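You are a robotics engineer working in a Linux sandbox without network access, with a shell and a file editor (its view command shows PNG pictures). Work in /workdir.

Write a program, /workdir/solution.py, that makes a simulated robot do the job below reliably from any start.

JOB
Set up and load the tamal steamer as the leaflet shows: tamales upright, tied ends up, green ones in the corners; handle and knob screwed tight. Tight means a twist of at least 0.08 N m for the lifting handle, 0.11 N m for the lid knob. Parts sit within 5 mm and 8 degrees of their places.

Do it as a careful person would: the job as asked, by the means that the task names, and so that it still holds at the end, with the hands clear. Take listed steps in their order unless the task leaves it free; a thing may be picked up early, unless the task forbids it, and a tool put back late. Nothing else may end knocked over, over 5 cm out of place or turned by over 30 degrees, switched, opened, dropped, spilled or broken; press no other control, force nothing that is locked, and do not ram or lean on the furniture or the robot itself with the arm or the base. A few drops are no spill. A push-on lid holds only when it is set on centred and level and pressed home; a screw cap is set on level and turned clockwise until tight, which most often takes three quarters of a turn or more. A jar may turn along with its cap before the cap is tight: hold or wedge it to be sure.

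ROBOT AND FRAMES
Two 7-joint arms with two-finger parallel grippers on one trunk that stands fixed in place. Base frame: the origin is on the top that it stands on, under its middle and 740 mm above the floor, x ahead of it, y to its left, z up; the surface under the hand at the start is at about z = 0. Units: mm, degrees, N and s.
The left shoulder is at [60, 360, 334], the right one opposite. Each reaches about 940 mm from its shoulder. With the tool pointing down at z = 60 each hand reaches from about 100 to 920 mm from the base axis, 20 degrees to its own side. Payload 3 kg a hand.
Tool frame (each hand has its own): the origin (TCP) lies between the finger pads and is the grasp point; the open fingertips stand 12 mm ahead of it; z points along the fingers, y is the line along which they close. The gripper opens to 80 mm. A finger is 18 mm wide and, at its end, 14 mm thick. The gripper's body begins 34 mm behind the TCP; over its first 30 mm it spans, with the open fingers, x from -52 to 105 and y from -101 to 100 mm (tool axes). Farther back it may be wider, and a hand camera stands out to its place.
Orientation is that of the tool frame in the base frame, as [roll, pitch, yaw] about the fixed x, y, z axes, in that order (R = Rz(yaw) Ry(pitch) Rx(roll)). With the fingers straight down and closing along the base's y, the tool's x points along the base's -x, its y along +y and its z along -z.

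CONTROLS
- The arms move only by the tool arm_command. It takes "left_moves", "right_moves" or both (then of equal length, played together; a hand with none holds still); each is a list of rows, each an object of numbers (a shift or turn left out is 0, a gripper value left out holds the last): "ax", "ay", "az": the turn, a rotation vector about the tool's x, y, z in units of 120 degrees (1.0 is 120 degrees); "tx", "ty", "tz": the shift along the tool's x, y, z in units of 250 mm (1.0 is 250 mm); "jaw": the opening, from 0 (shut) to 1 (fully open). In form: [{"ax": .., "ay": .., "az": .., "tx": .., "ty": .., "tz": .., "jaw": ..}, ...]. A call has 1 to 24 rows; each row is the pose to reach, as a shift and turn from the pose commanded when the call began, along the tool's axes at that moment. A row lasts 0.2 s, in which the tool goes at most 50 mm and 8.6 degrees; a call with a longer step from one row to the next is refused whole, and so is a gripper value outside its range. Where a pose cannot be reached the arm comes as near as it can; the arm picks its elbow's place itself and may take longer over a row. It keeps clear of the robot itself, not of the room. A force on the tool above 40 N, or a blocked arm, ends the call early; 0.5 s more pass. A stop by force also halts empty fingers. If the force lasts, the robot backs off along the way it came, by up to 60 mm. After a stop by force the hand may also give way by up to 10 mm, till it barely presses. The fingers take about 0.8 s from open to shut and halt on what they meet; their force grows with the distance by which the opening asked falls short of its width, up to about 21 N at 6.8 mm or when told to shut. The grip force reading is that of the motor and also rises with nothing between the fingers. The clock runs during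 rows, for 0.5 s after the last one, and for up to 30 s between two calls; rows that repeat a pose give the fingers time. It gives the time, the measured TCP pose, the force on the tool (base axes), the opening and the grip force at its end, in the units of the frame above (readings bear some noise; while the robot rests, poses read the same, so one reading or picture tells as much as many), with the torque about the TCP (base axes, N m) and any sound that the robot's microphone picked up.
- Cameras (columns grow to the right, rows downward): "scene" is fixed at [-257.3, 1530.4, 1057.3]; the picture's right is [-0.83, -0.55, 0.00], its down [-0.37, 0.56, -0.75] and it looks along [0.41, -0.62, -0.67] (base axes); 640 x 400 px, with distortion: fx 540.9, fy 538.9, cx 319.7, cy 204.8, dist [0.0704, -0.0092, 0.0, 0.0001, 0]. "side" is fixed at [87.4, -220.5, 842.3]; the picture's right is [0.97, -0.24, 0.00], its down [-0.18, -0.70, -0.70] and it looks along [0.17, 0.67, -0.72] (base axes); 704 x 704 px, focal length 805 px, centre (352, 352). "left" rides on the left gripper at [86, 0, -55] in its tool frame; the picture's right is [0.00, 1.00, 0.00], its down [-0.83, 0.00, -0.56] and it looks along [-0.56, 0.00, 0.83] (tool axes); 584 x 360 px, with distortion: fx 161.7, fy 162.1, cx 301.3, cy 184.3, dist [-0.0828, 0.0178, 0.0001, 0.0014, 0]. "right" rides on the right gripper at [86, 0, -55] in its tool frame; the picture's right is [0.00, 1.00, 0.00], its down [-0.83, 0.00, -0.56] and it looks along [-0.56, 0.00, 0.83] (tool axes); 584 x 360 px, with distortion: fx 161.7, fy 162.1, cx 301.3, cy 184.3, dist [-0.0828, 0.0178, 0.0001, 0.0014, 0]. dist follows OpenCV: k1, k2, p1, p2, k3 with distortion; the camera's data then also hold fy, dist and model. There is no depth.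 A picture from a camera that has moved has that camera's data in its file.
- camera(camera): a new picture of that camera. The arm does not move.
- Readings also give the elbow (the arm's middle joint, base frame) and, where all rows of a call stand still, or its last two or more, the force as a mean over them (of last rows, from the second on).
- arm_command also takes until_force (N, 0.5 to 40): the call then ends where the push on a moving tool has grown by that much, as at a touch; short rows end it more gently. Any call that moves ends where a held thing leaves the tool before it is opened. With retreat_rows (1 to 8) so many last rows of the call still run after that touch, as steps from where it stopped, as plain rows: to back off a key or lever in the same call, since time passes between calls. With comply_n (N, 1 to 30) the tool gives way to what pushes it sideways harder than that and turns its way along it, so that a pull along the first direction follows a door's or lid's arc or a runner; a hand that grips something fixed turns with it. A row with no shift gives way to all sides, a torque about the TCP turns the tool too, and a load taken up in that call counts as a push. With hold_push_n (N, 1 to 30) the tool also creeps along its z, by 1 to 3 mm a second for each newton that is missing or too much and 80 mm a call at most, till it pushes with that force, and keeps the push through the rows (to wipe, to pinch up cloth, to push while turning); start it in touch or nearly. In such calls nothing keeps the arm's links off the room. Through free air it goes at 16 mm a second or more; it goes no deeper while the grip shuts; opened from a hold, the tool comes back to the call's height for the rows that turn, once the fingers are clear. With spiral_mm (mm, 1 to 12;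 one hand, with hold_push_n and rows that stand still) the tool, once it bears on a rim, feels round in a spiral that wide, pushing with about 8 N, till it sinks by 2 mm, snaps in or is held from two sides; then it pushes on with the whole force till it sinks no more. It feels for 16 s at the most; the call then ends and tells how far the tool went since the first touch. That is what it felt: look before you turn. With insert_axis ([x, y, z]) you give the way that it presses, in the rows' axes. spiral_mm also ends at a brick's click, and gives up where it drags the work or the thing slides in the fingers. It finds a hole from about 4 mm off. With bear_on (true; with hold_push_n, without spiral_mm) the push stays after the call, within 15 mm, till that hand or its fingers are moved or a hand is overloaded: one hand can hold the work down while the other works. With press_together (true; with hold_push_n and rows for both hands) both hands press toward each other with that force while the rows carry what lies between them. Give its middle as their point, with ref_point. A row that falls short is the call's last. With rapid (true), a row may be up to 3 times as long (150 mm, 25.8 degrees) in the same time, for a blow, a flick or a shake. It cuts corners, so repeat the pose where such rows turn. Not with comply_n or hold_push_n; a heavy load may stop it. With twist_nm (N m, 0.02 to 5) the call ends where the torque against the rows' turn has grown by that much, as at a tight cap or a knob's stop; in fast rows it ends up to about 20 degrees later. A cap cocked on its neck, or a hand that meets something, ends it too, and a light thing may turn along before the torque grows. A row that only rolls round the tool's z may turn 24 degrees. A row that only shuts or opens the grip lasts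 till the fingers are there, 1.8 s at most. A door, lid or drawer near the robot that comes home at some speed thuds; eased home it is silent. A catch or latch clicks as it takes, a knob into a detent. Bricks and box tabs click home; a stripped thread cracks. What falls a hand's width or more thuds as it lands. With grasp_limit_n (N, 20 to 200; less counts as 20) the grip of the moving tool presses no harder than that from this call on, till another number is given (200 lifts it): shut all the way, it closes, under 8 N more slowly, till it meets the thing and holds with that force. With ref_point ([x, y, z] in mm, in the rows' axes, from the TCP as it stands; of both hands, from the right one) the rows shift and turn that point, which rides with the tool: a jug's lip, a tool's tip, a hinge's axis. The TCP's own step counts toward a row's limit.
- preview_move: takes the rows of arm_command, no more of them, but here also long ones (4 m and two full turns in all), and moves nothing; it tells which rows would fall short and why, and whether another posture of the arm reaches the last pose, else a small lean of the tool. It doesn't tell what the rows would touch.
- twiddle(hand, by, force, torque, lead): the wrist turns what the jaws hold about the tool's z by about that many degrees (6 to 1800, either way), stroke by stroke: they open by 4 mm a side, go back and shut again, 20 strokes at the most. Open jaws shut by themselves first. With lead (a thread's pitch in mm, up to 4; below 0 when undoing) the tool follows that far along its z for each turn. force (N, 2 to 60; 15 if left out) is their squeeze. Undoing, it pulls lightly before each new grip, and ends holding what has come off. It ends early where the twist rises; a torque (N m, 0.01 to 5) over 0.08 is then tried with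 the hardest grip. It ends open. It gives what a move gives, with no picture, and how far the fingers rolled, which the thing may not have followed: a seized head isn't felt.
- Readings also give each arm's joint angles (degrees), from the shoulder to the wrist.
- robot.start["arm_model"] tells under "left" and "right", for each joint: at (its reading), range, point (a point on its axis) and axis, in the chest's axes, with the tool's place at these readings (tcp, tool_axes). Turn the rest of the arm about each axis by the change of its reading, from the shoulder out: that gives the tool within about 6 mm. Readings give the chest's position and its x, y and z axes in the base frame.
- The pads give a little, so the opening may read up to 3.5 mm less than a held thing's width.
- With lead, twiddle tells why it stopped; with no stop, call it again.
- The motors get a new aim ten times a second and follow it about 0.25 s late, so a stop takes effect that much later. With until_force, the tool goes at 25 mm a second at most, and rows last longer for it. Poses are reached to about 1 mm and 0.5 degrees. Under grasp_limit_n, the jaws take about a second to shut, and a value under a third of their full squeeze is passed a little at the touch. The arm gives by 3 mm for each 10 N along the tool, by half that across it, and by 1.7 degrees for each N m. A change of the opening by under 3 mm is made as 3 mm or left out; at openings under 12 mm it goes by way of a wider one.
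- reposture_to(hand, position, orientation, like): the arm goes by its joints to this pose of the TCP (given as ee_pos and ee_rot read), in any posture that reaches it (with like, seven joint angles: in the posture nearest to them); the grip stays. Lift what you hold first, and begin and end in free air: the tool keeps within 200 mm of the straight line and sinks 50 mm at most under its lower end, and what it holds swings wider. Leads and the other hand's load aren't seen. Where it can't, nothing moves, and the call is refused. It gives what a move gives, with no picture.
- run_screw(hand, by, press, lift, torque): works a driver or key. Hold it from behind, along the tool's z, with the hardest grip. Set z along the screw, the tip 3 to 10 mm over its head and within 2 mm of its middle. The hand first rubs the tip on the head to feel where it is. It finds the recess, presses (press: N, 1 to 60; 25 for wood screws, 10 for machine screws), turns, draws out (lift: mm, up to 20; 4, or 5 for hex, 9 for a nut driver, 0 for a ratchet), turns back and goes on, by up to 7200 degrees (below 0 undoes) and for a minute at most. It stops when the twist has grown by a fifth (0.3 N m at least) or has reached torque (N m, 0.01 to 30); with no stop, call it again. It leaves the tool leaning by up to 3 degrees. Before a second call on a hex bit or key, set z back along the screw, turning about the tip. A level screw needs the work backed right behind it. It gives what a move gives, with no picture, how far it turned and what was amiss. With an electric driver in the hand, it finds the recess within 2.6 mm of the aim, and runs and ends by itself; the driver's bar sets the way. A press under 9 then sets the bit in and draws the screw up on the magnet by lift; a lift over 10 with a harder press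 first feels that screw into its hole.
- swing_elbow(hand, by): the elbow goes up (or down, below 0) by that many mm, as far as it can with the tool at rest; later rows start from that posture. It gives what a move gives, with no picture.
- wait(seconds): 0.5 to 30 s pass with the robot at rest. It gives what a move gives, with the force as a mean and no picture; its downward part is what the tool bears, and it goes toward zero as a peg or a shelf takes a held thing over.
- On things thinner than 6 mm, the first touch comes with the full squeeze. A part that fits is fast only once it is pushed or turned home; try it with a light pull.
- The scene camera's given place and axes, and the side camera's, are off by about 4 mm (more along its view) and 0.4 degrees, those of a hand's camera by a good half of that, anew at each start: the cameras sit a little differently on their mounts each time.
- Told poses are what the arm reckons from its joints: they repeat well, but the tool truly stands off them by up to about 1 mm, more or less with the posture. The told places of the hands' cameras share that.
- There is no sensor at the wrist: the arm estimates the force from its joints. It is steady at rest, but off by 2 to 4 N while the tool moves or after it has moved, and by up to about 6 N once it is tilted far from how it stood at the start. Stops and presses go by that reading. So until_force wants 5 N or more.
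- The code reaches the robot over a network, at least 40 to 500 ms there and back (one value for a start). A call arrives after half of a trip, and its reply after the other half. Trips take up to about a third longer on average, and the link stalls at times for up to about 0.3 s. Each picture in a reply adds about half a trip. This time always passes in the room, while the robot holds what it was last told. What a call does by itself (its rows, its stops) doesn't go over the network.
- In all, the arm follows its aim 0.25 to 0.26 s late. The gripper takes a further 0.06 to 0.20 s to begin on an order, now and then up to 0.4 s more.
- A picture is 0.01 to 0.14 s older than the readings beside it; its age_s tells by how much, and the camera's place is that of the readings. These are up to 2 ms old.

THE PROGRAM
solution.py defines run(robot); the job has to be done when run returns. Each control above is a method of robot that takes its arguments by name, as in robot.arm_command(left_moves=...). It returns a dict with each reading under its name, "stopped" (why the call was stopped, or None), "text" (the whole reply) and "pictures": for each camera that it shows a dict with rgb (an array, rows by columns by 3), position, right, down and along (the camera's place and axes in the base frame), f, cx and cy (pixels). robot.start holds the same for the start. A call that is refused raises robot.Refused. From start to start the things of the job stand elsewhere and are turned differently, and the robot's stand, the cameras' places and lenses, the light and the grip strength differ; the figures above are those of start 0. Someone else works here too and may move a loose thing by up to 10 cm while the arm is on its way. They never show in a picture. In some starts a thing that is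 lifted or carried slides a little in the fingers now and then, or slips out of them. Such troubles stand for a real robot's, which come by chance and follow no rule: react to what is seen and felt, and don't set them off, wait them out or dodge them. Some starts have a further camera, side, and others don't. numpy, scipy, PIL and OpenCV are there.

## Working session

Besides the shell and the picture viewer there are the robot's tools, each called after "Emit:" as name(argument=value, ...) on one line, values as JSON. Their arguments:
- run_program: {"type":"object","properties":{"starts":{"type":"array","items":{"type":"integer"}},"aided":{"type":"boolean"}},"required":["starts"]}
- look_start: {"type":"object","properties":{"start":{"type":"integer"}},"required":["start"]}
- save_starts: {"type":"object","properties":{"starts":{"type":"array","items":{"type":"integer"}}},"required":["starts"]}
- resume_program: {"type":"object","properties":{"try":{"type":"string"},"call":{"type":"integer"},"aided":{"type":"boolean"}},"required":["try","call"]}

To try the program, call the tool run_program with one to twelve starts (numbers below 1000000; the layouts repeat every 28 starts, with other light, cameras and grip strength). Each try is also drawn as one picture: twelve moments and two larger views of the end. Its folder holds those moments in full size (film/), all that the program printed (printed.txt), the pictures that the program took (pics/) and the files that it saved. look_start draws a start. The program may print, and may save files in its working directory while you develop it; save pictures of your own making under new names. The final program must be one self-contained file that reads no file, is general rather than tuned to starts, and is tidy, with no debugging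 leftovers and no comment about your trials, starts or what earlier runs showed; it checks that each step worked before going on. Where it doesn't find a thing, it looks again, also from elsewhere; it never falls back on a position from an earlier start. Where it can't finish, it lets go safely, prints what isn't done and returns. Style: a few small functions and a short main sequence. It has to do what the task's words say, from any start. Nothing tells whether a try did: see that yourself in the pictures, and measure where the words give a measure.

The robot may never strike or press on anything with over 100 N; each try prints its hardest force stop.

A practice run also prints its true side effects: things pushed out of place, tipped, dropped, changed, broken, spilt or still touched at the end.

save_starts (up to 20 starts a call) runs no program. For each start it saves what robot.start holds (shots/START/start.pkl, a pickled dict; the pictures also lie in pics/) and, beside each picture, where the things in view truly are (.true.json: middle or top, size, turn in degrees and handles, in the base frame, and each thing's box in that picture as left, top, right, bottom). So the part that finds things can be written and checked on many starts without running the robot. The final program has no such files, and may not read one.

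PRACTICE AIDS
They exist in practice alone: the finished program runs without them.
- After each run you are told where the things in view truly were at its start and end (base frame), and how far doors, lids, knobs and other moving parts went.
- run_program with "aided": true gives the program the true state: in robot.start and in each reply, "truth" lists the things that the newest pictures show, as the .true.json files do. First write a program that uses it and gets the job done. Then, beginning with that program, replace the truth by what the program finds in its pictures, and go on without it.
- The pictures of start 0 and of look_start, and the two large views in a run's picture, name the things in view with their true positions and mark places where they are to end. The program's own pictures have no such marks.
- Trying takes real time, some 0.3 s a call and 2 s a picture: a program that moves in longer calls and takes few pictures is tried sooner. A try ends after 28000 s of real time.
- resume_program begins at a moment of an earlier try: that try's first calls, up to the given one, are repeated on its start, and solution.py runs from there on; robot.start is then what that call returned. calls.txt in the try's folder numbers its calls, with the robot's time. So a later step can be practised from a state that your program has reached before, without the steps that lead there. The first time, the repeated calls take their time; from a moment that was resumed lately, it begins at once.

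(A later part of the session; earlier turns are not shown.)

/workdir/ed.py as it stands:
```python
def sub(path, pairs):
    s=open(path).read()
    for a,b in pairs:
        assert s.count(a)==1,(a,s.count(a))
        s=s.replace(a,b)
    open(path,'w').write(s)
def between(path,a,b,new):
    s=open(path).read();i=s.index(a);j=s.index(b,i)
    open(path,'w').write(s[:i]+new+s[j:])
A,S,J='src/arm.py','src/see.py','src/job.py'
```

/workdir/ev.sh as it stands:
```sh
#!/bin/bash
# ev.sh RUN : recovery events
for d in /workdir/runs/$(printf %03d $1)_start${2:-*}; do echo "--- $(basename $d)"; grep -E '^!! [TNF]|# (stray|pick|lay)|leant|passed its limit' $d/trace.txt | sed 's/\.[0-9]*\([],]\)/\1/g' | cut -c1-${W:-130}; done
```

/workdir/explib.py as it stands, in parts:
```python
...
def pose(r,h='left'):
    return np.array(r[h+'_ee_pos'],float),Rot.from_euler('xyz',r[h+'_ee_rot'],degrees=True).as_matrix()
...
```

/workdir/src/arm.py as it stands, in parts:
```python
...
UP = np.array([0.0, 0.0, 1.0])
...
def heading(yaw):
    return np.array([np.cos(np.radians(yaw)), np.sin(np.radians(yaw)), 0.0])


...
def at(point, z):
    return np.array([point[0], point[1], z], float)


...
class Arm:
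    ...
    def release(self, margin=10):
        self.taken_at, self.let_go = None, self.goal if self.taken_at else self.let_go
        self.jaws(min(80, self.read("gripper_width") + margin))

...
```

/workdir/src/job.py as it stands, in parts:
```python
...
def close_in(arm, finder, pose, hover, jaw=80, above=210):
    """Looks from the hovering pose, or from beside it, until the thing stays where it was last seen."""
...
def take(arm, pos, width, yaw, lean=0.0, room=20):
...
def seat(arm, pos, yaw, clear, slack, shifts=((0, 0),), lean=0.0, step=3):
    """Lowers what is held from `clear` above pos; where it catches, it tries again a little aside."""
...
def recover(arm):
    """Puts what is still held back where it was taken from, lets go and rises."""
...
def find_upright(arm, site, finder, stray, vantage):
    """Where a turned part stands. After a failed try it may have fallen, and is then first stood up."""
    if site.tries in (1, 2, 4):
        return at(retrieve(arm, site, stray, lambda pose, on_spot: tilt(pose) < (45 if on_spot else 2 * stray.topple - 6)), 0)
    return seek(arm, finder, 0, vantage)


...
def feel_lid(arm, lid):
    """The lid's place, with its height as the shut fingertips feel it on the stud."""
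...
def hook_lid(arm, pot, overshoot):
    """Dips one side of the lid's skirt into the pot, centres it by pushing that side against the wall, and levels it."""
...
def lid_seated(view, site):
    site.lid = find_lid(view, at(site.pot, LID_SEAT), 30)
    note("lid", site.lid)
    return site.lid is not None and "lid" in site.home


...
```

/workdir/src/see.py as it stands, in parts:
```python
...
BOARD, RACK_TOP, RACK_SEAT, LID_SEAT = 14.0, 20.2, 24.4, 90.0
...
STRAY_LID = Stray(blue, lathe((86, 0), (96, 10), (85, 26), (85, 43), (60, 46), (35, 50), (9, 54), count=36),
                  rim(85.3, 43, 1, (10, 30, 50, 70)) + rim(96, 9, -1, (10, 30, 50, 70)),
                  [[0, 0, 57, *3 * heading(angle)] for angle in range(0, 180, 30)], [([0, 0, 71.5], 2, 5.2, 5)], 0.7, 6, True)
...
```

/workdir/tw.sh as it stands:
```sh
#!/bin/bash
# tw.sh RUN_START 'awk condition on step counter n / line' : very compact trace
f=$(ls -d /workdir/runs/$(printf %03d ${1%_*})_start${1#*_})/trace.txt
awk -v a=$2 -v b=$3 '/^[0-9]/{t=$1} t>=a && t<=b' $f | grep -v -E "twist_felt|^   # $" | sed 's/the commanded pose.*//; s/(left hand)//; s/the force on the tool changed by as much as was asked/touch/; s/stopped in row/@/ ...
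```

Emit:
run_program(starts=[3,10,100,5,17,22])

```text
start 3: the program ran to its end; ended at 435 s after 281 calls; force stops 0; side effects: none; picture: runs/066_start3/film.png
truly, at the start (base frame, mm): tamal steamer pot middle [356.0, 555.0, 49.0], turned -88.0 degrees; steaming rack middle [220.0, 939.0, 25.0], turned -105.0 degrees; silver divider middle [340.0, 734.0, 33.0], turned 0.0 degrees; red divider middle [340.0, 802.0, 33.0], turned 0.0 degrees; silver divider middle [340.0, 700.0, 33.0], turned 0.0 degrees; red divider middle [340.0, 768.0, 33.0], turned 0.0 degrees; banana-leaf tamal middle [409.0, 369.0, 28.0], turned -95.0 degrees; banana-leaf tamal middle [407.0, 304.0, 28.0], turned -90.0 degrees; banana-leaf tamal middle [405.0, 231.0, 28.0], turned -93.0 degrees; banana-leaf tamal middle [403.0, 165.0, 28.0], turned -88.0 degrees; corn-husk tamal middle [274.0, 378.0, 28.0], turned -89.0 degrees; corn-husk tamal middle [272.0, 304.0, 28.0], turned -94.0 degrees; corn-husk tamal middle [270.0, 237.0, 28.0], turned -91.0 degrees; corn-husk tamal middle [268.0, 163.0, 28.0], turned -96.0 degrees; domed steamer lid middle [449.0, 933.0, 34.0], turned -95.0 degrees; lifting handle middle [195.0, 780.0, 39.0], turned -90.0 degrees
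truly, at the end (base frame, mm): tamal steamer pot middle [355.0, 553.0, 49.0], turned -88.0 degrees; steaming rack middle [355.0, 552.0, 29.0], turned -106.0 degrees; silver divider middle [340.0, 734.0, 33.0], turned 0.0 degrees; red divider middle [340.0, 802.0, 33.0], turned 0.0 degrees; silver divider middle [340.0, 700.0, 33.0], turned 0.0 degrees; red divider middle [340.0, 768.0, 33.0], turned 0.0 degrees; banana-leaf tamal middle [409.0, 369.0, 28.0], turned -95.0 degrees; banana-leaf tamal middle [407.0, 304.0, 28.0], turned -90.0 degrees; banana-leaf tamal middle [405.0, 231.0, 28.0], turned -93.0 degrees; banana-leaf tamal middle [403.0, 165.0, 28.0], turned -88.0 degrees; corn-husk tamal middle [274.0, 378.0, 28.0], turned -89.0 degrees; corn-husk tamal middle [272.0, 304.0, 28.0], turned -94.0 degrees; corn-husk tamal middle [270.0, 237.0, 28.0], turned -91.0 degrees; corn-husk tamal middle [268.0, 163.0, 28.0], turned -96.0 degrees; domed steamer lid middle [450.0, 923.0, 34.0], turned -104.0 degrees; lifting handle middle [195.0, 780.0, 39.0], turned -90.0 degrees
near-inspect [0.7 0.5]
0,0:OK 1.2,0:OK -1.2,0:x 0,1.2:OK 0,-1.2:OK 2.2,0:x -2.2,0:x 0,2.2:OK 0,-2.2:x 0,0:OK

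start 10: the program crashed; ended at 188 s after 124 calls; force stops 0; side effects: none; picture: runs/066_start10/film.png
truly, at the start (base frame, mm): tamal steamer pot middle [310.0, 559.0, 49.0], turned -92.0 degrees; steaming rack middle [218.0, 961.0, 25.0], turned -59.0 degrees; silver divider middle [340.0, 734.0, 33.0], turned 0.0 degrees; red divider middle [340.0, 802.0, 33.0], turned 0.0 degrees; silver divider middle [340.0, 700.0, 33.0], turned 0.0 degrees; red divider middle [340.0, 768.0, 33.0], turned 0.0 degrees; banana-leaf tamal middle [347.0, 375.0, 28.0], turned -76.0 degrees; banana-leaf tamal middle [366.0, 312.0, 28.0], turned -71.0 degrees; banana-leaf tamal middle [387.0, 243.0, 28.0], turned -74.0 degrees; banana-leaf tamal middle [405.0, 180.0, 28.0], turned -69.0 degrees; corn-husk tamal middle [216.0, 341.0, 28.0], turned -70.0 degrees; corn-husk tamal middle [237.0, 270.0, 28.0], turned -75.0 degrees; corn-husk tamal middle [257.0, 206.0, 28.0], turned -72.0 degrees; corn-husk tamal middle [278.0, 134.0, 28.0], turned -77.0 degrees; domed steamer lid middle [553.0, 850.0, 34.0], turned -99.0 degrees; lifting handle middle [195.0, 780.0, 39.0], turned -90.0 degrees
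truly, at the end (base frame, mm): tamal steamer pot middle [310.0, 559.0, 49.0], turned -92.0 degrees; steaming rack middle [310.0, 558.0, 29.0], turned -59.0 degrees; silver divider middle [340.0, 734.0, 33.0], turned 0.0 degrees; red divider middle [340.0, 802.0, 33.0], turned 0.0 degrees; silver divider middle [340.0, 700.0, 33.0], turned 0.0 degrees; red divider middle [340.0, 768.0, 33.0], turned 0.0 degrees; banana-leaf tamal middle [347.0, 375.0, 28.0], turned -76.0 degrees; banana-leaf tamal middle [366.0, 312.0, 28.0], turned -71.0 degrees; banana-leaf tamal middle [387.0, 243.0, 28.0], turned -74.0 degrees; banana-leaf tamal middle [405.0, 180.0, 28.0], turned -69.0 degrees; corn-husk tamal middle [216.0, 341.0, 28.0], turned -70.0 degrees; corn-husk tamal middle [237.0, 270.0, 28.0], turned -75.0 degrees; corn-husk tamal middle [257.0, 206.0, 28.0], turned -72.0 degrees; corn-husk tamal middle [278.0, 134.0, 28.0], turned -77.0 degrees; domed steamer lid middle [628.0, 839.0, 34.0], turned -104.0 degrees; lifting handle middle [195.0, 780.0, 39.0], turned -90.0 degrees
near-inspect [-0.2  0.3]
Traceback (most recent call last):
  File "solution.py", line 1502, in run
    _run(robot)
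    ~~~~^^^^^^^
  File "solution.py", line 1535, in _run
    arm.travel(aim + 30 * UP)
    ~~~~~~~~~~^^^^^^^^^^^^^^^
  File "solution.py", line 169, in travel
    self.rise(above)
    ~~~~~~~~~^^^^^^^
  File "solution.py", line 158, in rise
    self.move(at(self.goal, height))
    ~~~~~~~~~^^^^^^^^^^^^^^^^^^^^^^^
  File "solution.py", line 149, in move
    if self.send(rows, **options):
       ~~~~~~~~~^^^^^^^^^^^^^^^^^
  File "solution.py", line 1474, in _dev_send
    return _send(self, rows, **options)
  File "solution.py", line 121, in send
    raise Trouble("it slipped out of the fingers")
<run_path>.Trouble: it slipped out of the fingers

start 100: the program ran to its end; ended at 512 s after 283 calls; force stops 0; side effects: none; picture: runs/066_start100/film.png
truly, at the start (base frame, mm): tamal steamer pot middle [341.0, 548.0, 49.0], turned -85.0 degrees; steaming rack middle [209.0, 956.0, 25.0], turned -89.0 degrees; silver divider middle [340.0, 734.0, 33.0], turned 0.0 degrees; red divider middle [340.0, 802.0, 33.0], turned 0.0 degrees; silver divider middle [340.0, 700.0, 33.0], turned 0.0 degrees; red divider middle [340.0, 768.0, 33.0], turned 0.0 degrees; banana-leaf tamal middle [355.0, 368.0, 28.0], turned -81.0 degrees; banana-leaf tamal middle [368.0, 304.0, 28.0], turned -76.0 degrees; banana-leaf tamal middle [384.0, 233.0, 28.0], turned -79.0 degrees; banana-leaf tamal middle [397.0, 169.0, 28.0], turned -74.0 degrees; corn-husk tamal middle [222.0, 345.0, 28.0], turned -75.0 degrees; corn-husk tamal middle [237.0, 272.0, 28.0], turned -80.0 degrees; corn-husk tamal middle [251.0, 206.0, 28.0], turned -77.0 degrees; corn-husk tamal middle [267.0, 133.0, 28.0], turned -82.0 degrees; domed steamer lid middle [494.0, 956.0, 34.0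], turned -108.0 degrees; lifting handle middle [195.0, 780.0, 39.0], turned -90.0 degrees
truly, at the end (base frame, mm): tamal steamer pot middle [341.0, 548.0, 49.0], turned -85.0 degrees; silver divider middle [340.0, 734.0, 33.0], turned 0.0 degrees; red divider middle [340.0, 802.0, 33.0], turned 0.0 degrees; silver divider middle [340.0, 700.0, 33.0], turned 0.0 degrees; red divider middle [340.0, 768.0, 33.0], turned 0.0 degrees; banana-leaf tamal middle [355.0, 368.0, 28.0], turned -81.0 degrees; banana-leaf tamal middle [368.0, 304.0, 28.0], turned -76.0 degrees; banana-leaf tamal middle [384.0, 233.0, 28.0], turned -79.0 degrees; banana-leaf tamal middle [397.0, 169.0, 28.0], turned -74.0 degrees; corn-husk tamal middle [222.0, 345.0, 28.0], turned -75.0 degrees; corn-husk tamal middle [237.0, 272.0, 28.0], turned -80.0 degrees; corn-husk tamal middle [251.0, 206.0, 28.0], turned -77.0 degrees; corn-husk tamal middle [267.0, 133.0, 28.0], turned -82.0 degrees; domed steamer lid middle [493.0, 946.0, 34.0], turned -106.0 degrees; lifting handle middle [195.0, 780.0, 39.0], turned -90.0 degrees; lid knob middle [96.0, 622.0, 14.0], turned -61.0 degrees
near-inspect [ 0.5 -0.3]
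0,0:OK 1.2,0:OK -1.2,0:OK 0,1.2:OK 0,-1.2:x 2.2,0:x -2.2,0:OK 0,2.2:OK 0,-2.2:x 0,0:OK

start 5: the program ran to its end; ended at 453 s after 284 calls; force stops 0; side effects: none; picture: runs/066_start5/film.png
truly, at the start (base frame, mm): tamal steamer pot middle [340.0, 562.0, 49.0], turned -87.0 degrees; steaming rack middle [239.0, 919.0, 25.0], turned -101.0 degrees; silver divider middle [340.0, 734.0, 33.0], turned 0.0 degrees; red divider middle [340.0, 802.0, 33.0], turned 0.0 degrees; silver divider middle [340.0, 700.0, 33.0], turned 0.0 degrees; red divider middle [340.0, 768.0, 33.0], turned 0.0 degrees; banana-leaf tamal middle [393.0, 348.0, 28.0], turned -108.0 degrees; banana-leaf tamal middle [377.0, 284.0, 28.0], turned -103.0 degrees; banana-leaf tamal middle [358.0, 214.0, 28.0], turned -106.0 degrees; banana-leaf tamal middle [341.0, 150.0, 28.0], turned -101.0 degrees; corn-husk tamal middle [264.0, 387.0, 28.0], turned -102.0 degrees; corn-husk tamal middle [245.0, 315.0, 28.0], turned -107.0 degrees; corn-husk tamal middle [228.0, 250.0, 28.0], turned -104.0 degrees; corn-husk tamal middle [209.0, 178.0, 28.0], turned -109.0 degrees; domed steamer lid middle [466.0, 969.0, 34.0], turned -110.0 degrees; lifting handle middle [195.0, 780.0, 39.0], turned -90.0 degrees
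truly, at the end (base frame, mm): tamal steamer pot middle [340.0, 562.0, 49.0], turned -87.0 degrees; steaming rack middle [340.0, 562.0, 29.0], turned -101.0 degrees; silver divider middle [340.0, 734.0, 33.0], turned 0.0 degrees; red divider middle [340.0, 802.0, 33.0], turned 0.0 degrees; silver divider middle [340.0, 700.0, 33.0], turned 0.0 degrees; red divider middle [340.0, 768.0, 33.0], turned 0.0 degrees; banana-leaf tamal middle [393.0, 348.0, 28.0], turned -108.0 degrees; banana-leaf tamal middle [377.0, 284.0, 28.0], turned -103.0 degrees; banana-leaf tamal middle [358.0, 214.0, 28.0], turned -106.0 degrees; banana-leaf tamal middle [341.0, 150.0, 28.0], turned -101.0 degrees; corn-husk tamal middle [264.0, 387.0, 28.0], turned -102.0 degrees; corn-husk tamal middle [245.0, 315.0, 28.0], turned -107.0 degrees; corn-husk tamal middle [228.0, 250.0, 28.0], turned -104.0 degrees; corn-husk tamal middle [209.0, 178.0, 28.0], turned -109.0 degrees; domed steamer lid middle [505.0, 925.0, 34.0], turned -105.0 degrees; lifting handle middle [195.0, 780.0, 39.0], turned -90.0 degrees
near-inspect [ 0.8 -0.3]
0,0:OK 1.2,0:x -1.2,0:OK 0,1.2:x 0,-1.2:OK 2.2,0:OK -2.2,0:x 0,2.2:x 0,-2.2:x 0,0:OK

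start 17: the program crashed; ended at 207 s after 109 calls; force stops 0; side effects: none; picture: runs/066_start17/film.png
truly, at the start (base frame, mm): tamal steamer pot middle [338.0, 531.0, 49.0], turned -94.0 degrees; steaming rack middle [228.0, 933.0, 25.0], turned -108.0 degrees; silver divider middle [340.0, 734.0, 33.0], turned 0.0 degrees; red divider middle [340.0, 802.0, 33.0], turned 0.0 degrees; silver divider middle [340.0, 700.0, 33.0], turned 0.0 degrees; red divider middle [340.0, 768.0, 33.0], turned 0.0 degrees; banana-leaf tamal middle [406.0, 342.0, 28.0], turned -98.0 degrees; banana-leaf tamal middle [400.0, 277.0, 28.0], turned -93.0 degrees; banana-leaf tamal middle [394.0, 205.0, 28.0], turned -96.0 degrees; banana-leaf tamal middle [389.0, 139.0, 28.0], turned -91.0 degrees; corn-husk tamal middle [272.0, 359.0, 28.0], turned -92.0 degrees; corn-husk tamal middle [266.0, 285.0, 28.0], turned -97.0 degrees; corn-husk tamal middle [260.0, 218.0, 28.0], turned -94.0 degrees; corn-husk tamal middle [254.0, 144.0, 28.0], turned -99.0 degrees; domed steamer lid middle [473.0, 950.0, 34.0], turned -80.0 degrees; lifting handle middle [195.0, 780.0, 39.0], turned -90.0 degrees
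truly, at the end (base frame, mm): tamal steamer pot middle [339.0, 531.0, 49.0], turned -94.0 degrees; steaming rack middle [339.0, 532.0, 29.0], turned -106.0 degrees; silver divider middle [340.0, 734.0, 33.0], turned 0.0 degrees; red divider middle [340.0, 802.0, 33.0], turned 0.0 degrees; silver divider middle [340.0, 700.0, 33.0], turned 0.0 degrees; red divider middle [340.0, 768.0, 33.0], turned 0.0 degrees; banana-leaf tamal middle [406.0, 342.0, 28.0], turned -98.0 degrees; banana-leaf tamal middle [400.0, 277.0, 28.0], turned -93.0 degrees; banana-leaf tamal middle [394.0, 205.0, 28.0], turned -96.0 degrees; banana-leaf tamal middle [389.0, 139.0, 28.0], turned -91.0 degrees; corn-husk tamal middle [272.0, 359.0, 28.0], turned -92.0 degrees; corn-husk tamal middle [266.0, 285.0, 28.0], turned -97.0 degrees; corn-husk tamal middle [260.0, 218.0, 28.0], turned -94.0 degrees; corn-husk tamal middle [254.0, 144.0, 28.0], turned -99.0 degrees; domed steamer lid middle [472.0, 951.0, 34.0], turned -77.0 degrees; lifting handle middle [195.0, 780.0, 39.0], turned -90.0 degrees
near-inspect [0.4 0.3]
Traceback (most recent call last):
  File "solution.py", line 1502, in run
    _run(robot)
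    ~~~~^^^^^^^
  File "solution.py", line 1535, in _run
    arm.travel(aim + 30 * UP)
    ~~~~~~~~~~^^^^^^^^^^^^^^^
  File "solution.py", line 169, in travel
    self.rise(above)
    ~~~~~~~~~^^^^^^^
  File "solution.py", line 158, in rise
    self.move(at(self.goal, height))
    ~~~~~~~~~^^^^^^^^^^^^^^^^^^^^^^^
  File "solution.py", line 149, in move
    if self.send(rows, **options):
       ~~~~~~~~~^^^^^^^^^^^^^^^^^
  File "solution.py", line 1474, in _dev_send
    return _send(self, rows, **options)
  File "solution.py", line 121, in send
    raise Trouble("it slipped out of the fingers")
<run_path>.Trouble: it slipped out of the fingers

start 22: the program crashed; ended at 477 s after 276 calls; force stops 0; side effects: none; picture: runs/066_start22/film.png
truly, at the start (base frame, mm): tamal steamer pot middle [286.0, 547.0, 49.0], turned -91.0 degrees; steaming rack middle [195.0, 912.0, 25.0], turned -90.0 degrees; silver divider middle [340.0, 734.0, 33.0], turned 0.0 degrees; red divider middle [340.0, 802.0, 33.0], turned 0.0 degrees; silver divider middle [340.0, 700.0, 33.0], turned 0.0 degrees; red divider middle [340.0, 768.0, 33.0], turned 0.0 degrees; banana-leaf tamal middle [370.0, 386.0, 28.0], turned -92.0 degrees; banana-leaf tamal middle [371.0, 320.0, 28.0], turned -87.0 degrees; banana-leaf tamal middle [372.0, 248.0, 28.0], turned -90.0 degrees; banana-leaf tamal middle [373.0, 182.0, 28.0], turned -85.0 degrees; corn-husk tamal middle [235.0, 389.0, 28.0], turned -86.0 degrees; corn-husk tamal middle [236.0, 315.0, 28.0], turned -91.0 degrees; corn-husk tamal middle [237.0, 248.0, 28.0], turned -88.0 degrees; corn-husk tamal middle [238.0, 173.0, 28.0], turned -93.0 degrees; domed steamer lid middle [453.0, 963.0, 34.0], turned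 -84.0 degrees; lifting handle middle [195.0, 780.0, 39.0], turned -90.0 degrees
truly, at the end (base frame, mm): tamal steamer pot middle [288.0, 548.0, 49.0], turned -91.0 degrees; steaming rack middle [287.0, 547.0, 29.0], turned -89.0 degrees; silver divider middle [340.0, 734.0, 33.0], turned 0.0 degrees; red divider middle [340.0, 802.0, 33.0], turned 0.0 degrees; silver divider middle [340.0, 700.0, 33.0], turned 0.0 degrees; red divider middle [340.0, 768.0, 33.0], turned 0.0 degrees; banana-leaf tamal middle [370.0, 386.0, 28.0], turned -92.0 degrees; banana-leaf tamal middle [371.0, 320.0, 28.0], turned -87.0 degrees; banana-leaf tamal middle [372.0, 248.0, 28.0], turned -90.0 degrees; banana-leaf tamal middle [373.0, 182.0, 28.0], turned -85.0 degrees; corn-husk tamal middle [235.0, 389.0, 28.0], turned -86.0 degrees; corn-husk tamal middle [236.0, 315.0, 28.0], turned -91.0 degrees; corn-husk tamal middle [237.0, 248.0, 28.0], turned -88.0 degrees; corn-husk tamal middle [238.0, 173.0, 28.0], turned -93.0 degrees; domed steamer lid middle [372.0, 1020.0, 34.0], turned -75.0 degrees; lifting handle middle [195.0, 780.0, 39.0], turned -90.0 degrees
near-inspect [0.1 0.2]
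Traceback (most recent call last):
  File "solution.py", line 1502, in run
    _run(robot)
    ~~~~^^^^^^^
  File "solution.py", line 1535, in _run
    arm.travel(aim + 30 * UP)
    ~~~~~~~~~~^^^^^^^^^^^^^^^
  File "solution.py", line 169, in travel
    self.rise(above)
    ~~~~~~~~~^^^^^^^
  File "solution.py", line 158, in rise
    self.move(at(self.goal, height))
    ~~~~~~~~~^^^^^^^^^^^^^^^^^^^^^^^
  File "solution.py", line 149, in move
    if self.send(rows, **options):
       ~~~~~~~~~^^^^^^^^^^^^^^^^^
  File "solution.py", line 1474, in _dev_send
    return _send(self, rows, **options)
  File "solution.py", line 121, in send
    raise Trouble("it slipped out of the fingers")
<run_path>.Trouble: it slipped out of the fingers
```

```bash
cd /workdir && for s in 3 100 5 22; do echo $s; grep "# trial" runs/066_start$s/trace.txt | cut -c11-120; done
```

```text
3
 0 0 160.0 [0.14, -0.16, -0.1] [0.05, 0.03, -0.06] [355.96, 553.56, 0.0, 2.7]
 1.2 0 160.0 [-0.26, 0.09, -0.7] [0.07, 0.11, -0.01] [355.66, 553.71, 0.0, 2.67]
 -1.2 0 166.1 [0.36, 0.32, 0.0] [0.05, -0.1, 0.08] [355.64, 553.58, 0.0, 2.66]
 0 1.2 160.0 [-0.44, 0.29, -0.5] [-0.22, 0.14, -0.02] [355.14, 553.31, 0.0, 2.66]
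 0 -1.2 160.0 [0.13, 0.36, -0.4] [-0.01, 0.07, -0.02] [355.17, 553.34, 0.0, 2.67]
 2.2 0 166.9 [0.04, 0.04, -0.3] [-0.06, 0.01, -0.05] [356.06, 552.56, 0.0, 2.39]
 -2.2 0 165.6 [0.95, 0.55, -0.1] [-0.17, 0.25, 0.0] [355.95, 552.65, 0.0, 2.34]
 0 2.2 160.0 [0.8, 0.18, -0.4] [-0.09, -0.05, 0.03] [355.1, 552.32, 0.0, 2.44]
 0 -2.2 168.0 [0.04, 0.08, -0.1] [-0.28, -0.09, -0.02] [354.86, 552.12, 0.0, 2.41]
 0 0 160.0 [0.09, -0.26, 0.4] [0.25, 0.06, -0.08] [355.01, 552.16, 0.0, 2.45]
100
 0 0 160.0 [-0.14, 0.19, -0.2] [0.08, -0.04, 0.08] [341.54, 547.31, 0.0, 4.77]
 1.2 0 161.5 [0.01, 0.33, -0.4] [-0.24, 0.01, -0.02] [341.19, 547.37, 0.0, 4.78]
 -1.2 0 160.0 [0.46, 0.16, 0.4] [-0.05, -0.1, 0.05] [341.14, 547.34, 0.0, 4.78]
 0 1.2 161.3 [-0.29, 0.37, -0.3] [-0.13, -0.11, -0.07] [341.39, 547.23, 0.0, 4.81]
 0 -1.2 167.8 [1.34, -0.11, 0.1] [-0.13, 0.31, -0.1] [341.06, 547.01, 0.0, 4.81]
 2.2 0 171.2 [0.5, 0.16, 0.0] [0.05, 0.0, 0.02] [341.4, 547.14, 0.0, 4.82]
 -2.2 0 160.0 [-0.14, -0.09, 0.4] [-0.11, -0.07, -0.04] [341.24, 547.09, 0.0, 4.85]
 0 2.2 160.0 [0.47, -0.36, -0.5] [0.19, 0.01, -0.14] [341.13, 547.36, 0.0, 4.83]
 0 -2.2 168.1 [-0.14, 0.33, 0.4] [-0.01, -0.15, -0.19] [341.24, 547.27, 0.0, 4.8]
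 0 0 160.0 [0.41, -0.32, -0.3] [0.03, -0.1, -0.06] [341.29, 547.12, 0.0, 4.84]
5
 0 0 162.0 [-0.35, 0.42, -0.7] [-0.08, 0.28, -0.11] [339.65, 562.88, 0.0, 2.76]
 1.2 0 166.5 [0.71, -0.08, 0.0] [0.08, 0.05, -0.11] [339.59, 562.98, 0.0, 2.76]
 -1.2 0 160.0 [0.01, 0.19, -0.7] [-0.03, 0.03, -0.28] [339.49, 563.01, 0.0, 2.78]
 0 1.2 166.4 [-0.04, 0.24, -0.1] [0.17, 0.03, 0.01] [339.54, 563.26, 0.0, 2.77]
 0 -1.2 160.0 [0.03, 0.27, -0.2] [0.0, 0.07, 0.24] [339.87, 563.33, 0.0, 2.71]
 2.2 0 160.0 [0.05, 0.57, -0.2] [0.15, 0.11, -0.12] [339.65, 563.23, 0.0, 2.76]
 -2.2 0 165.8 [-0.27, 0.08, -0.1] [-0.22, -0.06, -0.04] [339.47, 563.42, 0.0, 2.76]
 0 2.2 168.7 [-0.58, 0.31, -0.5] [0.35, 0.12, 0.06] [339.18, 563.39, 0.0, 2.79]
 0 -2.2 167.4 [-0.32, 0.38, 0.6] [-0.04, 0.06, 0.08] [339.02, 563.52, 0.0, 2.82]
 0 0 160.0 [-0.07, 0.7, -0.1] [0.0, 0.23, -0.01] [339.97, 562.7, 0.0, 2.56]
22
 0 0 160.0 [-1.04, 1.11, 0.1] [-0.11, 0.03, -0.09] [285.24, 547.59, 0.0, -1.31]
 1.2 0 165.7 [0.07, -0.15, -0.5] [-0.02, -0.01, -0.09] [285.73, 547.35, 0.0, -1.37]
 -1.2 0 160.0 [1.28, -0.08, 0.5] [0.06, 0.06, -0.05] [287.32, 547.88, 0.0, -1.02]
 0 1.2 167.4 [-0.03, -0.08, -0.1] [0.02, 0.18, 0.05] [287.23, 547.68, 0.0, -1.04]
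 0 -1.2 160.0 [-0.17, 0.65, -0.3] [0.03, -0.03, 0.06] [288.37, 548.25, 0.0, -0.75]
 2.2 0 167.5 [-0.34, 0.31, -0.1] [-0.05, -0.02, -0.07] [288.74, 548.19, 0.0, -0.75]
 -2.2 0 166.0 [0.11, -0.37, -0.9] [0.1, -0.05, 0.06] [288.19, 548.17, 0.0, -0.77]
 0 2.2 168.1 [-0.15, -0.06, -0.1] [-0.1, -0.1, 0.06] [287.65, 548.76, 0.0, -0.73]
 0 -2.2 161.6 [0.15, 0.22, -0.3] [-0.08, 0.04, 0.02] [287.85, 548.78, 0.0, -0.66]
```

```bash
cd /workdir && cat > /tmp/p.py <<'EOF'
from ed import *
between(J,"def hook_lid(","def lid_seated(",'''def take_lid(arm, lid):
    lid = close_in(arm, find_lid, lid, lambda pose: (pose[:3] + 125 * UP, 0), 60)
    take(arm, (feel_lid(arm, lid) if lid[2] > 0 else lid[:3]) + 71.5 * UP, 5.2, 0)


def place_lid(arm, site):
    """The fit is close, so pot and lid are measured from like poses. A lid that catches tips in the fingers: the table levels it."""
    if site.lid is not None:
        take_lid(arm, site.lid)
        arm.taken_at, site.lid = site.lid_rest, None
        recover(arm)
    lid = find_upright(arm, site, find_lid, STRAY_LID, 0)
    site.pot = close_in(arm, find_pot, site.pot, lambda pose: (at(pose, 215), 0))
    take_lid(arm, lid)
    site.lid_rest = arm.taken_at
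    seat(arm, at(site.pot, 160) + (site.tries > 1) * heading(90 * site.tries), 0, 30, 4, step=2)
    arm.release(16)
    site.lid = at(site.pot, LID_SEAT)
    if abs(feel_lid(arm, site.lid)[2] - LID_SEAT) < 2.7:
        site.home.add("lid")


''')
EOF
PYTHONPATH=. python3 /tmp/p.py; ./ev.sh 63 3; ./ev.sh 63 10; grep -n "pinch\|^!!\|^==" runs/063_start3/trace.txt | sed -n 9,75p | cut -c1-120
```

```text
--- 063_start3
!! Trouble with a green tamal: let go on purpose 7.
!! Trouble with a green tamal: let go on purpose 1.
!! Trouble with a corn tamal: the hand has no room at the tamal.
!! Trouble with a corn tamal: let go on purpose 5.
!! Trouble with a corn tamal: the hand has no room at the tamal.
!! Trouble with a corn tamal: the hand has no room at the tamal.
!! Trouble with a corn tamal: it was lost from sight.
--- 063_start10
!! Trouble with a red divider: it slipped out of the fingers.
   # stray [337, 697, 22, -8, -0, 720] 1.81 8
   # pick
   # stray [386, 690, 21, -9, -0, 363] 1.69 8
   # pick [450, 679, 18] [0, 30, 0] 76
   # lay [515, 102, 15] [-170, 24, 0]
   # stray [580, 101, 0, -0, -0, 898] 1.71 8
!! Trouble with a green tamal: let go on purpose 7.
!! Trouble with a green tamal: the grip missed.
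!! Trouble with a green tamal: the grip missed.
!! Trouble with a corn tamal: let go on purpose 5.
!! Trouble with a corn tamal: it slipped out of the fingers.
!! FAILED 17
222:== a red divider {'silver': False, 'side': 1}
243:== a green tamal {'colour': 'green', 'cell': (-45.5, 45.5), 'axis': 0}
254:336 l travel<pinch n2 443.8,165.7,140.3 y2 l30 F -0.9,-1.1,0.6 T -0.16 w 37.7 0.1 q -24,19,46,131,0,63,27
255:338 l travel<pinch n3 443.8,165.5,56.8 y2 l30 F -0.4,-0.3,0.2 T -0.18 w 37.7 0.1 q -19,32,40,130,-10,54,31
257:342 l jaws<pinch n1 444.0,166.0,31.6 y2 l30 F -0.3,-1.8,0.2 T -0.15 w 19.1 11.8 q -17,35,37,129,-12,51,32
258:   # pinch 17.7 19.1 11.8
280:366 l travel<pinch n12 527.3,66.9,140.1 y-90 l30 F 0.0,-1.1,0.3 T -0.03 w 37.5 0.0 q -1,35,45,109,-47,76,-23
281:367 l travel<pinch n1 526.8,67.1,116.4 y-90 l30 F -1.4,1.5,0.3 T -0.22 w 37.5 0.0 q 0,37,43,109,-48,74,-21
283:371 l jaws<pinch n1 527.3,68.2,92.0 y-90 l30 F -1.2,-0.5,0.2 T -0.16 w 19.2 11.8 q 2,40,41,109,-50,73,-20
284:   # pinch 17.7 19.2 11.8
298:== a green tamal {'colour': 'green', 'cell': (45.5, 45.5), 'axis': 0}
309:405 l travel<pinch n2 445.2,228.0,139.8 y-3 l30 F -0.3,-1.1,0.2 T -0.19 w 38.1 0.1 q -27,15,43,134,-2,64,17
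310:407 l travel<pinch n3 445.4,227.9,56.1 y-2 l30 F -1.0,-0.5,-0.4 T -0.14 w 38.1 0.0 q -22,29,37,133,-13,55,23
312:410 l jaws<pinch n1 445.8,227.7,31.9 y-2 l30 F 0.1,-1.2,1.2 T -0.18 w 19.7 13.8 q -21,32,35,132,-15,52,24
313:   # pinch 17.7 19.7 13.8
335:435 l travel<pinch n13 526.0,68.7,140.5 y-90 l30 F -0.5,-0.3,-0.5 T -0.13 w 37.6 0.0 q 5,32,38,110,-43,74,-25
336:436 l travel<pinch n1 526.0,68.8,115.7 y-90 l30 F -1.8,1.0,0.4 T -0.05 w 37.6 0.0 q 6,34,36,110,-45,72,-23
338:439 l jaws<pinch n1 525.7,68.9,91.6 y-90 l30 F -0.5,-0.3,1.1 T 0.01 w 19.6 14.9 q 7,37,35,110,-46,70,-22
339:   # pinch 17.7 19.6 14.9
353:== a green tamal {'colour': 'green', 'cell': (-45.5, -45.5), 'axis': 0}
368:   # pinch 17.7 19.1 10.6
394:   # pinch 17.7 19.0 11.2
397:   # pinch 16.7 18.8 14.0
402:!! Trouble with a green tamal: let go on purpose 7.
421:534 l travel<pinch n12 385.1,435.2,139.7 y-90 l30 F 0.4,0.3,0.0 T 0.06 w 38.3 0.1 q -13,-11,8,165,-54,36,-47
422:535 l travel<pinch n1 385.4,433.9,122.5 y-90 l30 F -1.0,-0.2,0.8 T 0.11 w 38.3 0.2 q -14,-7,9,164,-59,34,-42
424:538 l jaws<pinch n1 385.4,434.9,97.7 y-90 l30 F -0.7,-0.1,1.8 T 0.06 w 19.4 13.3 q -15,-1,8,163,-66,33,-35
425:   # pinch 17.7 19.4 13.3
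440:== a green tamal {'colour': 'green', 'cell': (45.5, -45.5), 'axis': 0}
455:   # pinch 17.7 19.2 12.7
458:!! Trouble with a green tamal: let go on purpose 1.
477:598 l travel<pinch n5 481.2,267.9,141.1 y-31 l10 F -0.7,-1.5,-0.3 T -0.19 w 38.3 0.1 q -5,4,18,144,-7,41,-12
478:599 l travel<pinch n3 481.1,267.4,55.8 y-31 l10 F 0.9,0.6,1.3 T 0.16 w 38.3 0.1 q -3,18,14,143,-16,30,-6
480:603 l jaws<pinch n1 481.1,267.0,31.9 y-31 l10 F -0.5,-0.2,0.6 T 0.02 w 19.0 10.4 q -1,22,12,142,-18,27,-4
481:   # pinch 17.7 19.0 10.4
482:604 l jaws<pinch n1 481.1,267.0,31.8 y-31 l10 F -0.5,-0.2,0.5 T 0.02 w 28.1 0.0 q -1,22,12,142,-18,27,-4
483:606 l jaws<pinch n1 481.1,267.0,31.8 y-31 l10 F -0.5,-0.2,0.5 T 0.01 w 18.6 13.1 q -1,22,12,142,-18,27,-4
484:   # pinch 16.7 18.6 13.1
497:621 l travel<pinch n2 442.1,163.0,139.9 y0 l30 F 0.3,-1.8,-0.8 T -0.31 w 38.1 0.1 q 0,14,23,131,7,64,20
498:623 l travel<pinch n3 442.4,163.0,58.3 y0 l30 F 0.2,-1.0,-0.1 T -0.04 w 38.1 0.1 q 2,26,21,130,3,54,21
500:626 l jaws<pinch n1 442.2,163.2,33.5 y0 l30 F -1.1,0.3,0.8 T -0.07 w 18.8 8.5 q 2,29,20,129,2,51,21
501:   # pinch 17.7 18.8 8.5
502:628 l jaws<pinch n1 442.2,163.2,33.5 y0 l30 F -1.0,0.2,0.6 T -0.06 w 27.8 0.0 q 2,29,20,129,2,51,21
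503:629 l jaws<pinch n1 442.2,163.3,33.4 y0 l30 F -1.0,0.4,0.6 T -0.08 w 18.3 12.7 q 2,29,20,129,2,51,21
504:   # pinch 16.5 18.3 12.7
526:653 l travel<pinch n13 526.8,69.0,139.9 y-90 l30 F -0.3,0.6,-1.2 T -0.02 w 37.6 0.1 q 11,30,31,110,-40,72,-27
527:654 l travel<pinch n1 525.8,69.7,115.0 y-90 l30 F -2.5,1.0,0.7 T -0.12 w 37.6 0.2 q 12,32,30,110,-41,69,-25
529:657 l jaws<pinch n1 526.6,69.0,91.0 y-90 l30 F -1.8,1.5,2.9 T 0.02 w 19.0 12.1 q 12,35,28,110,-43,67,-24
530:   # pinch 17.7 19.0 12.1
531:659 l jaws<pinch n1 526.6,69.0,91.0 y-90 l30 F -1.7,1.6,2.7 T 0.02 w 28.1 0.0 q 12,35,28,110,-43,67,-24
532:660 l jaws<pinch n1 526.7,68.8,91.2 y-90 l30 F -1.5,1.4,3.3 T 0.02 w 18.7 13.8 q 12,35,28,110,-43,67,-24
533:   # pinch 16.7 18.7 13.8
547:== a corn tamal {'colour': 'corn', 'cell': array([-4.80000000e+01,  5.87830464e-15]), 'axis': 180}
561:!! Trouble with a corn tamal: the hand has no room at the tamal.
586:   # pinch 13.7 21.8 18.1
612:   # pinch 13.7 21.7 18.7
614:!! Trouble with a corn tamal: let go on purpose 5.
634:773 l travel<pinch n12 532.6,74.6,140.2 y-90 l30 F 0.3,0.6,0.2 T 0.03 w 38.4 0.1 q 21,27,18,111,-34,68,-31
635:774 l travel<pinch n1 532.5,73.7,117.3 y-90 l30 F -0.6,0.7,0.1 T 0.04 w 38.4 0.0 q 22,30,18,110,-35,66,-30
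637:777 l jaws<pinch n1 533.1,74.1,91.6 y-90 l30 F -0.2,0.7,-0.7 T 0.12 w 22.0 18.8 q 22,33,17,110,-36,64,-29
638:   # pinch 13.7 22.0 18.8
652:== a corn tamal {'colour': 'corn', 'cell': array([2.93915232e-15, 4.80000000e+01]), 'axis': 90}
663:808 l travel<pinch n2 311.3,234.5,140.3 y-0 l30 F -1.5,0.1,-0.7 T -0.14 w 38.3 0.1 q 9,-8,13,158,14,58,10
664:809 l travel<pinch n3 311.8,234.9,55.5 y-0 l30 F -0.7,-0.3,-0.3 T -0.15 w 38.3 0.0 q 9,10,13,157,12,42,10
666:812 l jaws<pinch n1 311.1,234.9,30.5 y-1 l30 F 0.1,-0.7,0.4 T -0.05 w 21.9 19.1 q 9,15,12,156,12,38,10
667:   # pinch 13.7 21.9 19.1
689:838 l travel<pinch n13 526.0,74.2,139.7 y-90 l30 F 0.4,0.5,0.3 T -0.07 w 38.2 0.1 q 33,26,6,112,-29,65,-34
```

```bash
cd /workdir && for s in 0 2 3 6 10 13; do echo "-- $s"; grep -B1 "green tamal: \(let go\|it slip\)" runs/063_start$s/trace.txt | sed 's/ q [-0-9,]*//' | cut -c1-150; done; ls runs/063_start3; grep -il broken runs/*/*.txt | head
```

```text
-- 0
476 l send<stand_up n4 456.3,180.1,118.0 y-31 l30 F 1.4,2.9,0.1 T -0.03 w 30.3 0.1
!! Trouble with a green tamal: let go on purpose 1.
-- 2
336 l send<stand_up n4 524.9,122.4,117.9 y-90 l-0 F -0.9,0.0,0.2 T -0.02 w 30.3 0.1 heard: thud
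!! Trouble with a green tamal: let go on purpose 2.
--
637 l send<load_tamal n4 524.8,122.4,150.4 y-90 l30 F -2.1,1.3,-3.2 T -0.3 w 30.3 0.0
!! Trouble with a green tamal: let go on purpose 5.
-- 3
514 l send<travel n5 378.4,425.7,227.8 y-54 l30 F -0.7,-0.7,0.5 T -0.09 w 28.7 0.0
!! Trouble with a green tamal: let go on purpose 7.
--
579 l send<stand_up n6 486.3,218.6,117.9 y-47 l30 F -1.3,-0.6,0.0 T -0.06 w 29.1 0.2
!! Trouble with a green tamal: let go on purpose 1.
-- 6
574 l send<load_tamal n9 414.3,406.6,149.5 y-90 l30 F 1.0,-1.4,-1.2 T 0.02 w 30.0 0.1
!! Trouble with a green tamal: let go on purpose 6.
-- 10
613 l send<travel n4 349.2,459.5,227.6 y-60 l30 F -0.2,-0.6,-0.1 T 0.03 w 30.4 0.0 heard: thud
!! Trouble with a green tamal: let go on purpose 7.
-- 13
425 l send<load_tamal n3 521.9,89.4,136.0 y-90 l30 F -0.6,-0.8,-0.9 T -0.16 w 29.2 0.0
!! Trouble with a green tamal: let go on purpose 5.
calls.txt
film
film.png
log.pkl
pics
printed.txt
solution.py
trace.txt
```

```bash
cd /workdir && ./tw.sh 63_3 505 548 | head -30; echo; ./tw.sh 63_3 572 606; echo; grep -n "green tamal" runs/063_start10/trace.txt | cut -c1-90
```

```text
505 l send n1 526,73,91.9 y-90 l30 F -0,1,2.1 w 19.0 11.2
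   # pinch 17.7 19.0 11.2
506 l send n1 526,73,91.9 y-90 l30 F -1,0,1.6 w 28.1 0.1
507 l send n1 525,73,91.9 y-90 l30 F -0,1,0.8 w 18.8 14.0
   # pinch 16.7 18.8 14.0
508 l send n4 525,74,150.5 y-90 l30 F -0,0,-1.7 w 18.7 13.3
511 l send n8 418,374,149.4 y-90 l30 F 0,0,-0.2 w 18.7 13.5
512 l send n2 419,373,227.9 y-90 l30 F 0,0,-1.0 w 18.7 13.3
514 l send n5 378,425,227.8 y-54 l30 F -0,-0,0.5 w 28.7 0.0
!! Trouble with a green tamal: let go on purpose 7.
516 l jaws n1 377,426,227.6 y-54 l30 F 0,-0,-0.2 w 38.7 0.1
517 l recover n1 377,426,235.3 y-54 l30 F -0,0,-0.4 w 38.7 0.0
   look 54
   # pot [355, 553, 0, 2]
   # tuft 0.0
   look 55
   look 56
   # close [386, 435, 49, -90, -90, 0]
530 l survey n2 427,367,140.3 y0 l30 F -0,1,-0.9 w 79.8 0.1
   look 57
   # survey [385, 434, 54, -90, -90, 0]
   # way (np.float64(-90.0), 30) 3
537 l lower n5 385,434,97.7 y-90 l30 F -0,-0,1.6 w 38.3 0.1
538 l jaws n1 385,434,97.7 y-90 l30 F -0,-0,1.8 w 19.4 13.3
   # pinch 17.7 19.4 13.3
540 l load_tamal n4 385,435,149.8 y-90 l30 F -0,0,-1.1 w 19.4 12.4
541 l load_tamal n1 385,435,149.6 y-90 l30 F -1,0,-1.1 w 19.4 13.4

573 l send n5 449,363,31.2 y-4 l30 F -0,0,0.7 w 38.0 0.0
574 l send n1 449,363,31.4 y-4 l30 F -0,0,0.5 w 19.2 12.7
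   # pinch 17.7 19.2 12.7
576 l send n6 449,363,118.6 y-4 l30 F -0,-1,-2.3 w 19.1 11.9
579 l send n6 486,218,117.9 y-47 l30 F -1,-0,0.0 w 29.1 0.2
!! Trouble with a green tamal: let go on purpose 1.
580 l jaws n1 486,218,117.9 y-47 l30 F -1,-0,0.0 w 39.0 0.0
581 l recover n3 486,218,234.9 y-47 l30 F -0,-0,-0.4 w 39.0 0.0
   look 62
   # pot [355, 553, 0, 2]
   # tuft 0.0
   look 63
   look 64
   # close [444, 289, 24, -30, 0, 0]
596 l survey n2 484,218,140.8 y0 l30 F 0,0,-0.5 w 80.0 0.1
   look 65
   # survey [445, 288, 30, -30, 0, 0]
   # way (np.float64(-30.79443940311097), 10) 3
601 l lower n6 481,267,31.9 y-31 l10 F -0,-0,0.4 w 38.3 0.0
603 l jaws n1 481,267,31.9 y-31 l10 F -0,-0,0.6 w 19.0 10.4
   # pinch 17.7 19.0 10.4
604 l jaws n1 481,267,31.8 y-31 l10 F -0,-0,0.5 w 28.1 0.0
606 l jaws n1 481,267,31.8 y-31 l10 F -0,-0,0.5 w 18.6 13.1
   # pinch 16.7 18.6 13.1

384:== a green tamal {'colour': 'green', 'cell': (-45.5, 45.5), 'axis': 0}
430:!! Trouble with a green tamal: let go on purpose 7.
493:== a green tamal {'colour': 'green', 'cell': (45.5, 45.5), 'axis': 0}
548:== a green tamal {'colour': 'green', 'cell': (-45.5, -45.5), 'axis': 0}
620:== a green tamal {'colour': 'green', 'cell': (45.5, -45.5), 'axis': 0}
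649:!! Trouble with a green tamal: the grip missed.
686:!! Trouble with a green tamal: the grip missed.
```

```bash
cd /workdir && sed -n 384,760p runs/063_start10/trace.txt | grep -E "# (pinch|survey|tuft)|^!!|^==" | cut -c1-100
```

```text
== a green tamal {'colour': 'green', 'cell': (-45.5, 45.5), 'axis': 0}
   # survey [405.77, 179.05, 29.64, 20.78, 1.28, 0.0]
   # pinch 17.7 20.0 11.0
   # survey [525.08, 98.63, 48.13, -90.0, -90.0, 0.0]
   # pinch 17.7 20.3 11.4
!! Trouble with a green tamal: let go on purpose 7.
   # tuft 0.0
   # survey [387.13, 241.94, 29.63, 15.88, 1.44, 0.0]
   # pinch 17.7 20.3 11.9
   # survey [527.33, 105.72, 47.87, -90.0, -90.0, 0.0]
   # pinch 17.7 20.3 11.6
   # tuft 1.0
== a green tamal {'colour': 'green', 'cell': (45.5, 45.5), 'axis': 0}
   # survey [366.16, 311.59, 29.37, 18.92, 1.36, 0.0]
   # pinch 17.7 20.6 9.5
   # survey [527.57, 105.04, 48.44, -90.0, -90.0, 0.0]
   # pinch 17.7 20.3 11.9
   # tuft 1.0
== a green tamal {'colour': 'green', 'cell': (-45.5, -45.5), 'axis': 0}
   # survey [347.22, 374.21, 30.72, 13.72, 1.12, 0.0]
   # survey [342.61, 362.9, 28.34, -25.14, 2.68, 0.0]
   # pinch 17.7 20.0 10.9
   # survey [524.89, 98.76, 48.56, -90.0, -90.0, 0.0]
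   # pinch 17.7 20.3 13.2
   # tuft 1.0
== a green tamal {'colour': 'green', 'cell': (45.5, -45.5), 'axis': 0}
   # survey [266.83, 600.89, 54.81, -90.0, -90.0, 0.0]
   # pinch 17.7 27.8 17.8
   # pinch 25.5 27.8 8.9
   # pinch 25.5 27.5 9.6
!! Trouble with a green tamal: the grip missed.
   # tuft 0.0
   # survey [264.98, 606.18, 57.72, -90.0, -90.0, 0.0]
   # pinch 17.7 25.8 17.9
   # pinch 23.5 26.4 9.5
   # pinch 24.1 26.1 8.5
!! Trouble with a green tamal: the grip missed.
   # tuft 0.0
   # survey [364.77, 444.6, 52.95, -90.0, -90.0, 0.0]
   # pinch 17.7 20.9 14.1
   # tuft 1.0
== a corn tamal {'colour': 'corn', 'cell': array([-4.80000000e+01,  5.87830464e-15]), 'axis': 180}
   # survey [278.42, 133.61, 31.1, 13.35, 1.84, 0.0]
   # pinch 13.7 21.2 18.5
```

```bash
cd /workdir && cat exp/e10.py | head -50; for d in runs/*; do if grep -q "def greens" $d/solution.py 2>/dev/null; then echo $d; head -c 700 $d/printed.txt; fi; done 2>/dev/null | head -70
```

```text
def _run(robot):
    arm = Arm(robot, "left"); park(Arm(robot, "right"))
    arm.jaws(0); strength = arm.read("grip_force") * 1.28
    arm.look_down(*VANTAGES[1])
    def greens(): return sorted([t for t in _LOG[-1]['truth'] if 'banana' in t['name']], key=lambda t: t['centre'][1])
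    G = greens()
    def rd(r): return '%.1f/%.0f%s' % (r['left_gripper_width'], r['left_grip_force'], 'S' if r['stopped'] else '')
    def J(v, **k): return robot.arm_command(left_moves=[{'jaw': v / 80}], **k)
    def goto(t):
        for h in (70, 22):
            pose = np.array([*t['centre'][:2], 14, t['yaw'] + 90])
            yaw, lean = way_to_grip(pose)
            arm.travel(tuft(pose) + h * UP, yaw, lean, jaw=38, above=100)
            if h == 70:
                arm.look()
                t = min(greens(), key=lambda u: apart(u['centre'], t['centre']))
        arm.lower(tuft(pose))
    f = open('out.txt', 'w')
    ask = 20 - max(2.3, 72 / strength)
    print('strength %.0f ask %.1f' % (strength, ask), file=f)
    for t in G[:3]:
        goto(t)
        o = []
        for k in range(4):
            o.append(rd(J(ask, grasp_limit_n=20)) + '>' + rd(robot.wait(seconds=3 if k < 2 else 0.5))); J(38, grasp_limit_n=200)
        print(*o, file=f, flush=True)
    arm.rise(150)
runs/038_start3
runs/038_start6
runs/038_start7
runs/039_start40
runs/039_start41
runs/039_start42
runs/039_start43
runs/039_start44
runs/039_start45
runs/039_start46
runs/039_start47
```

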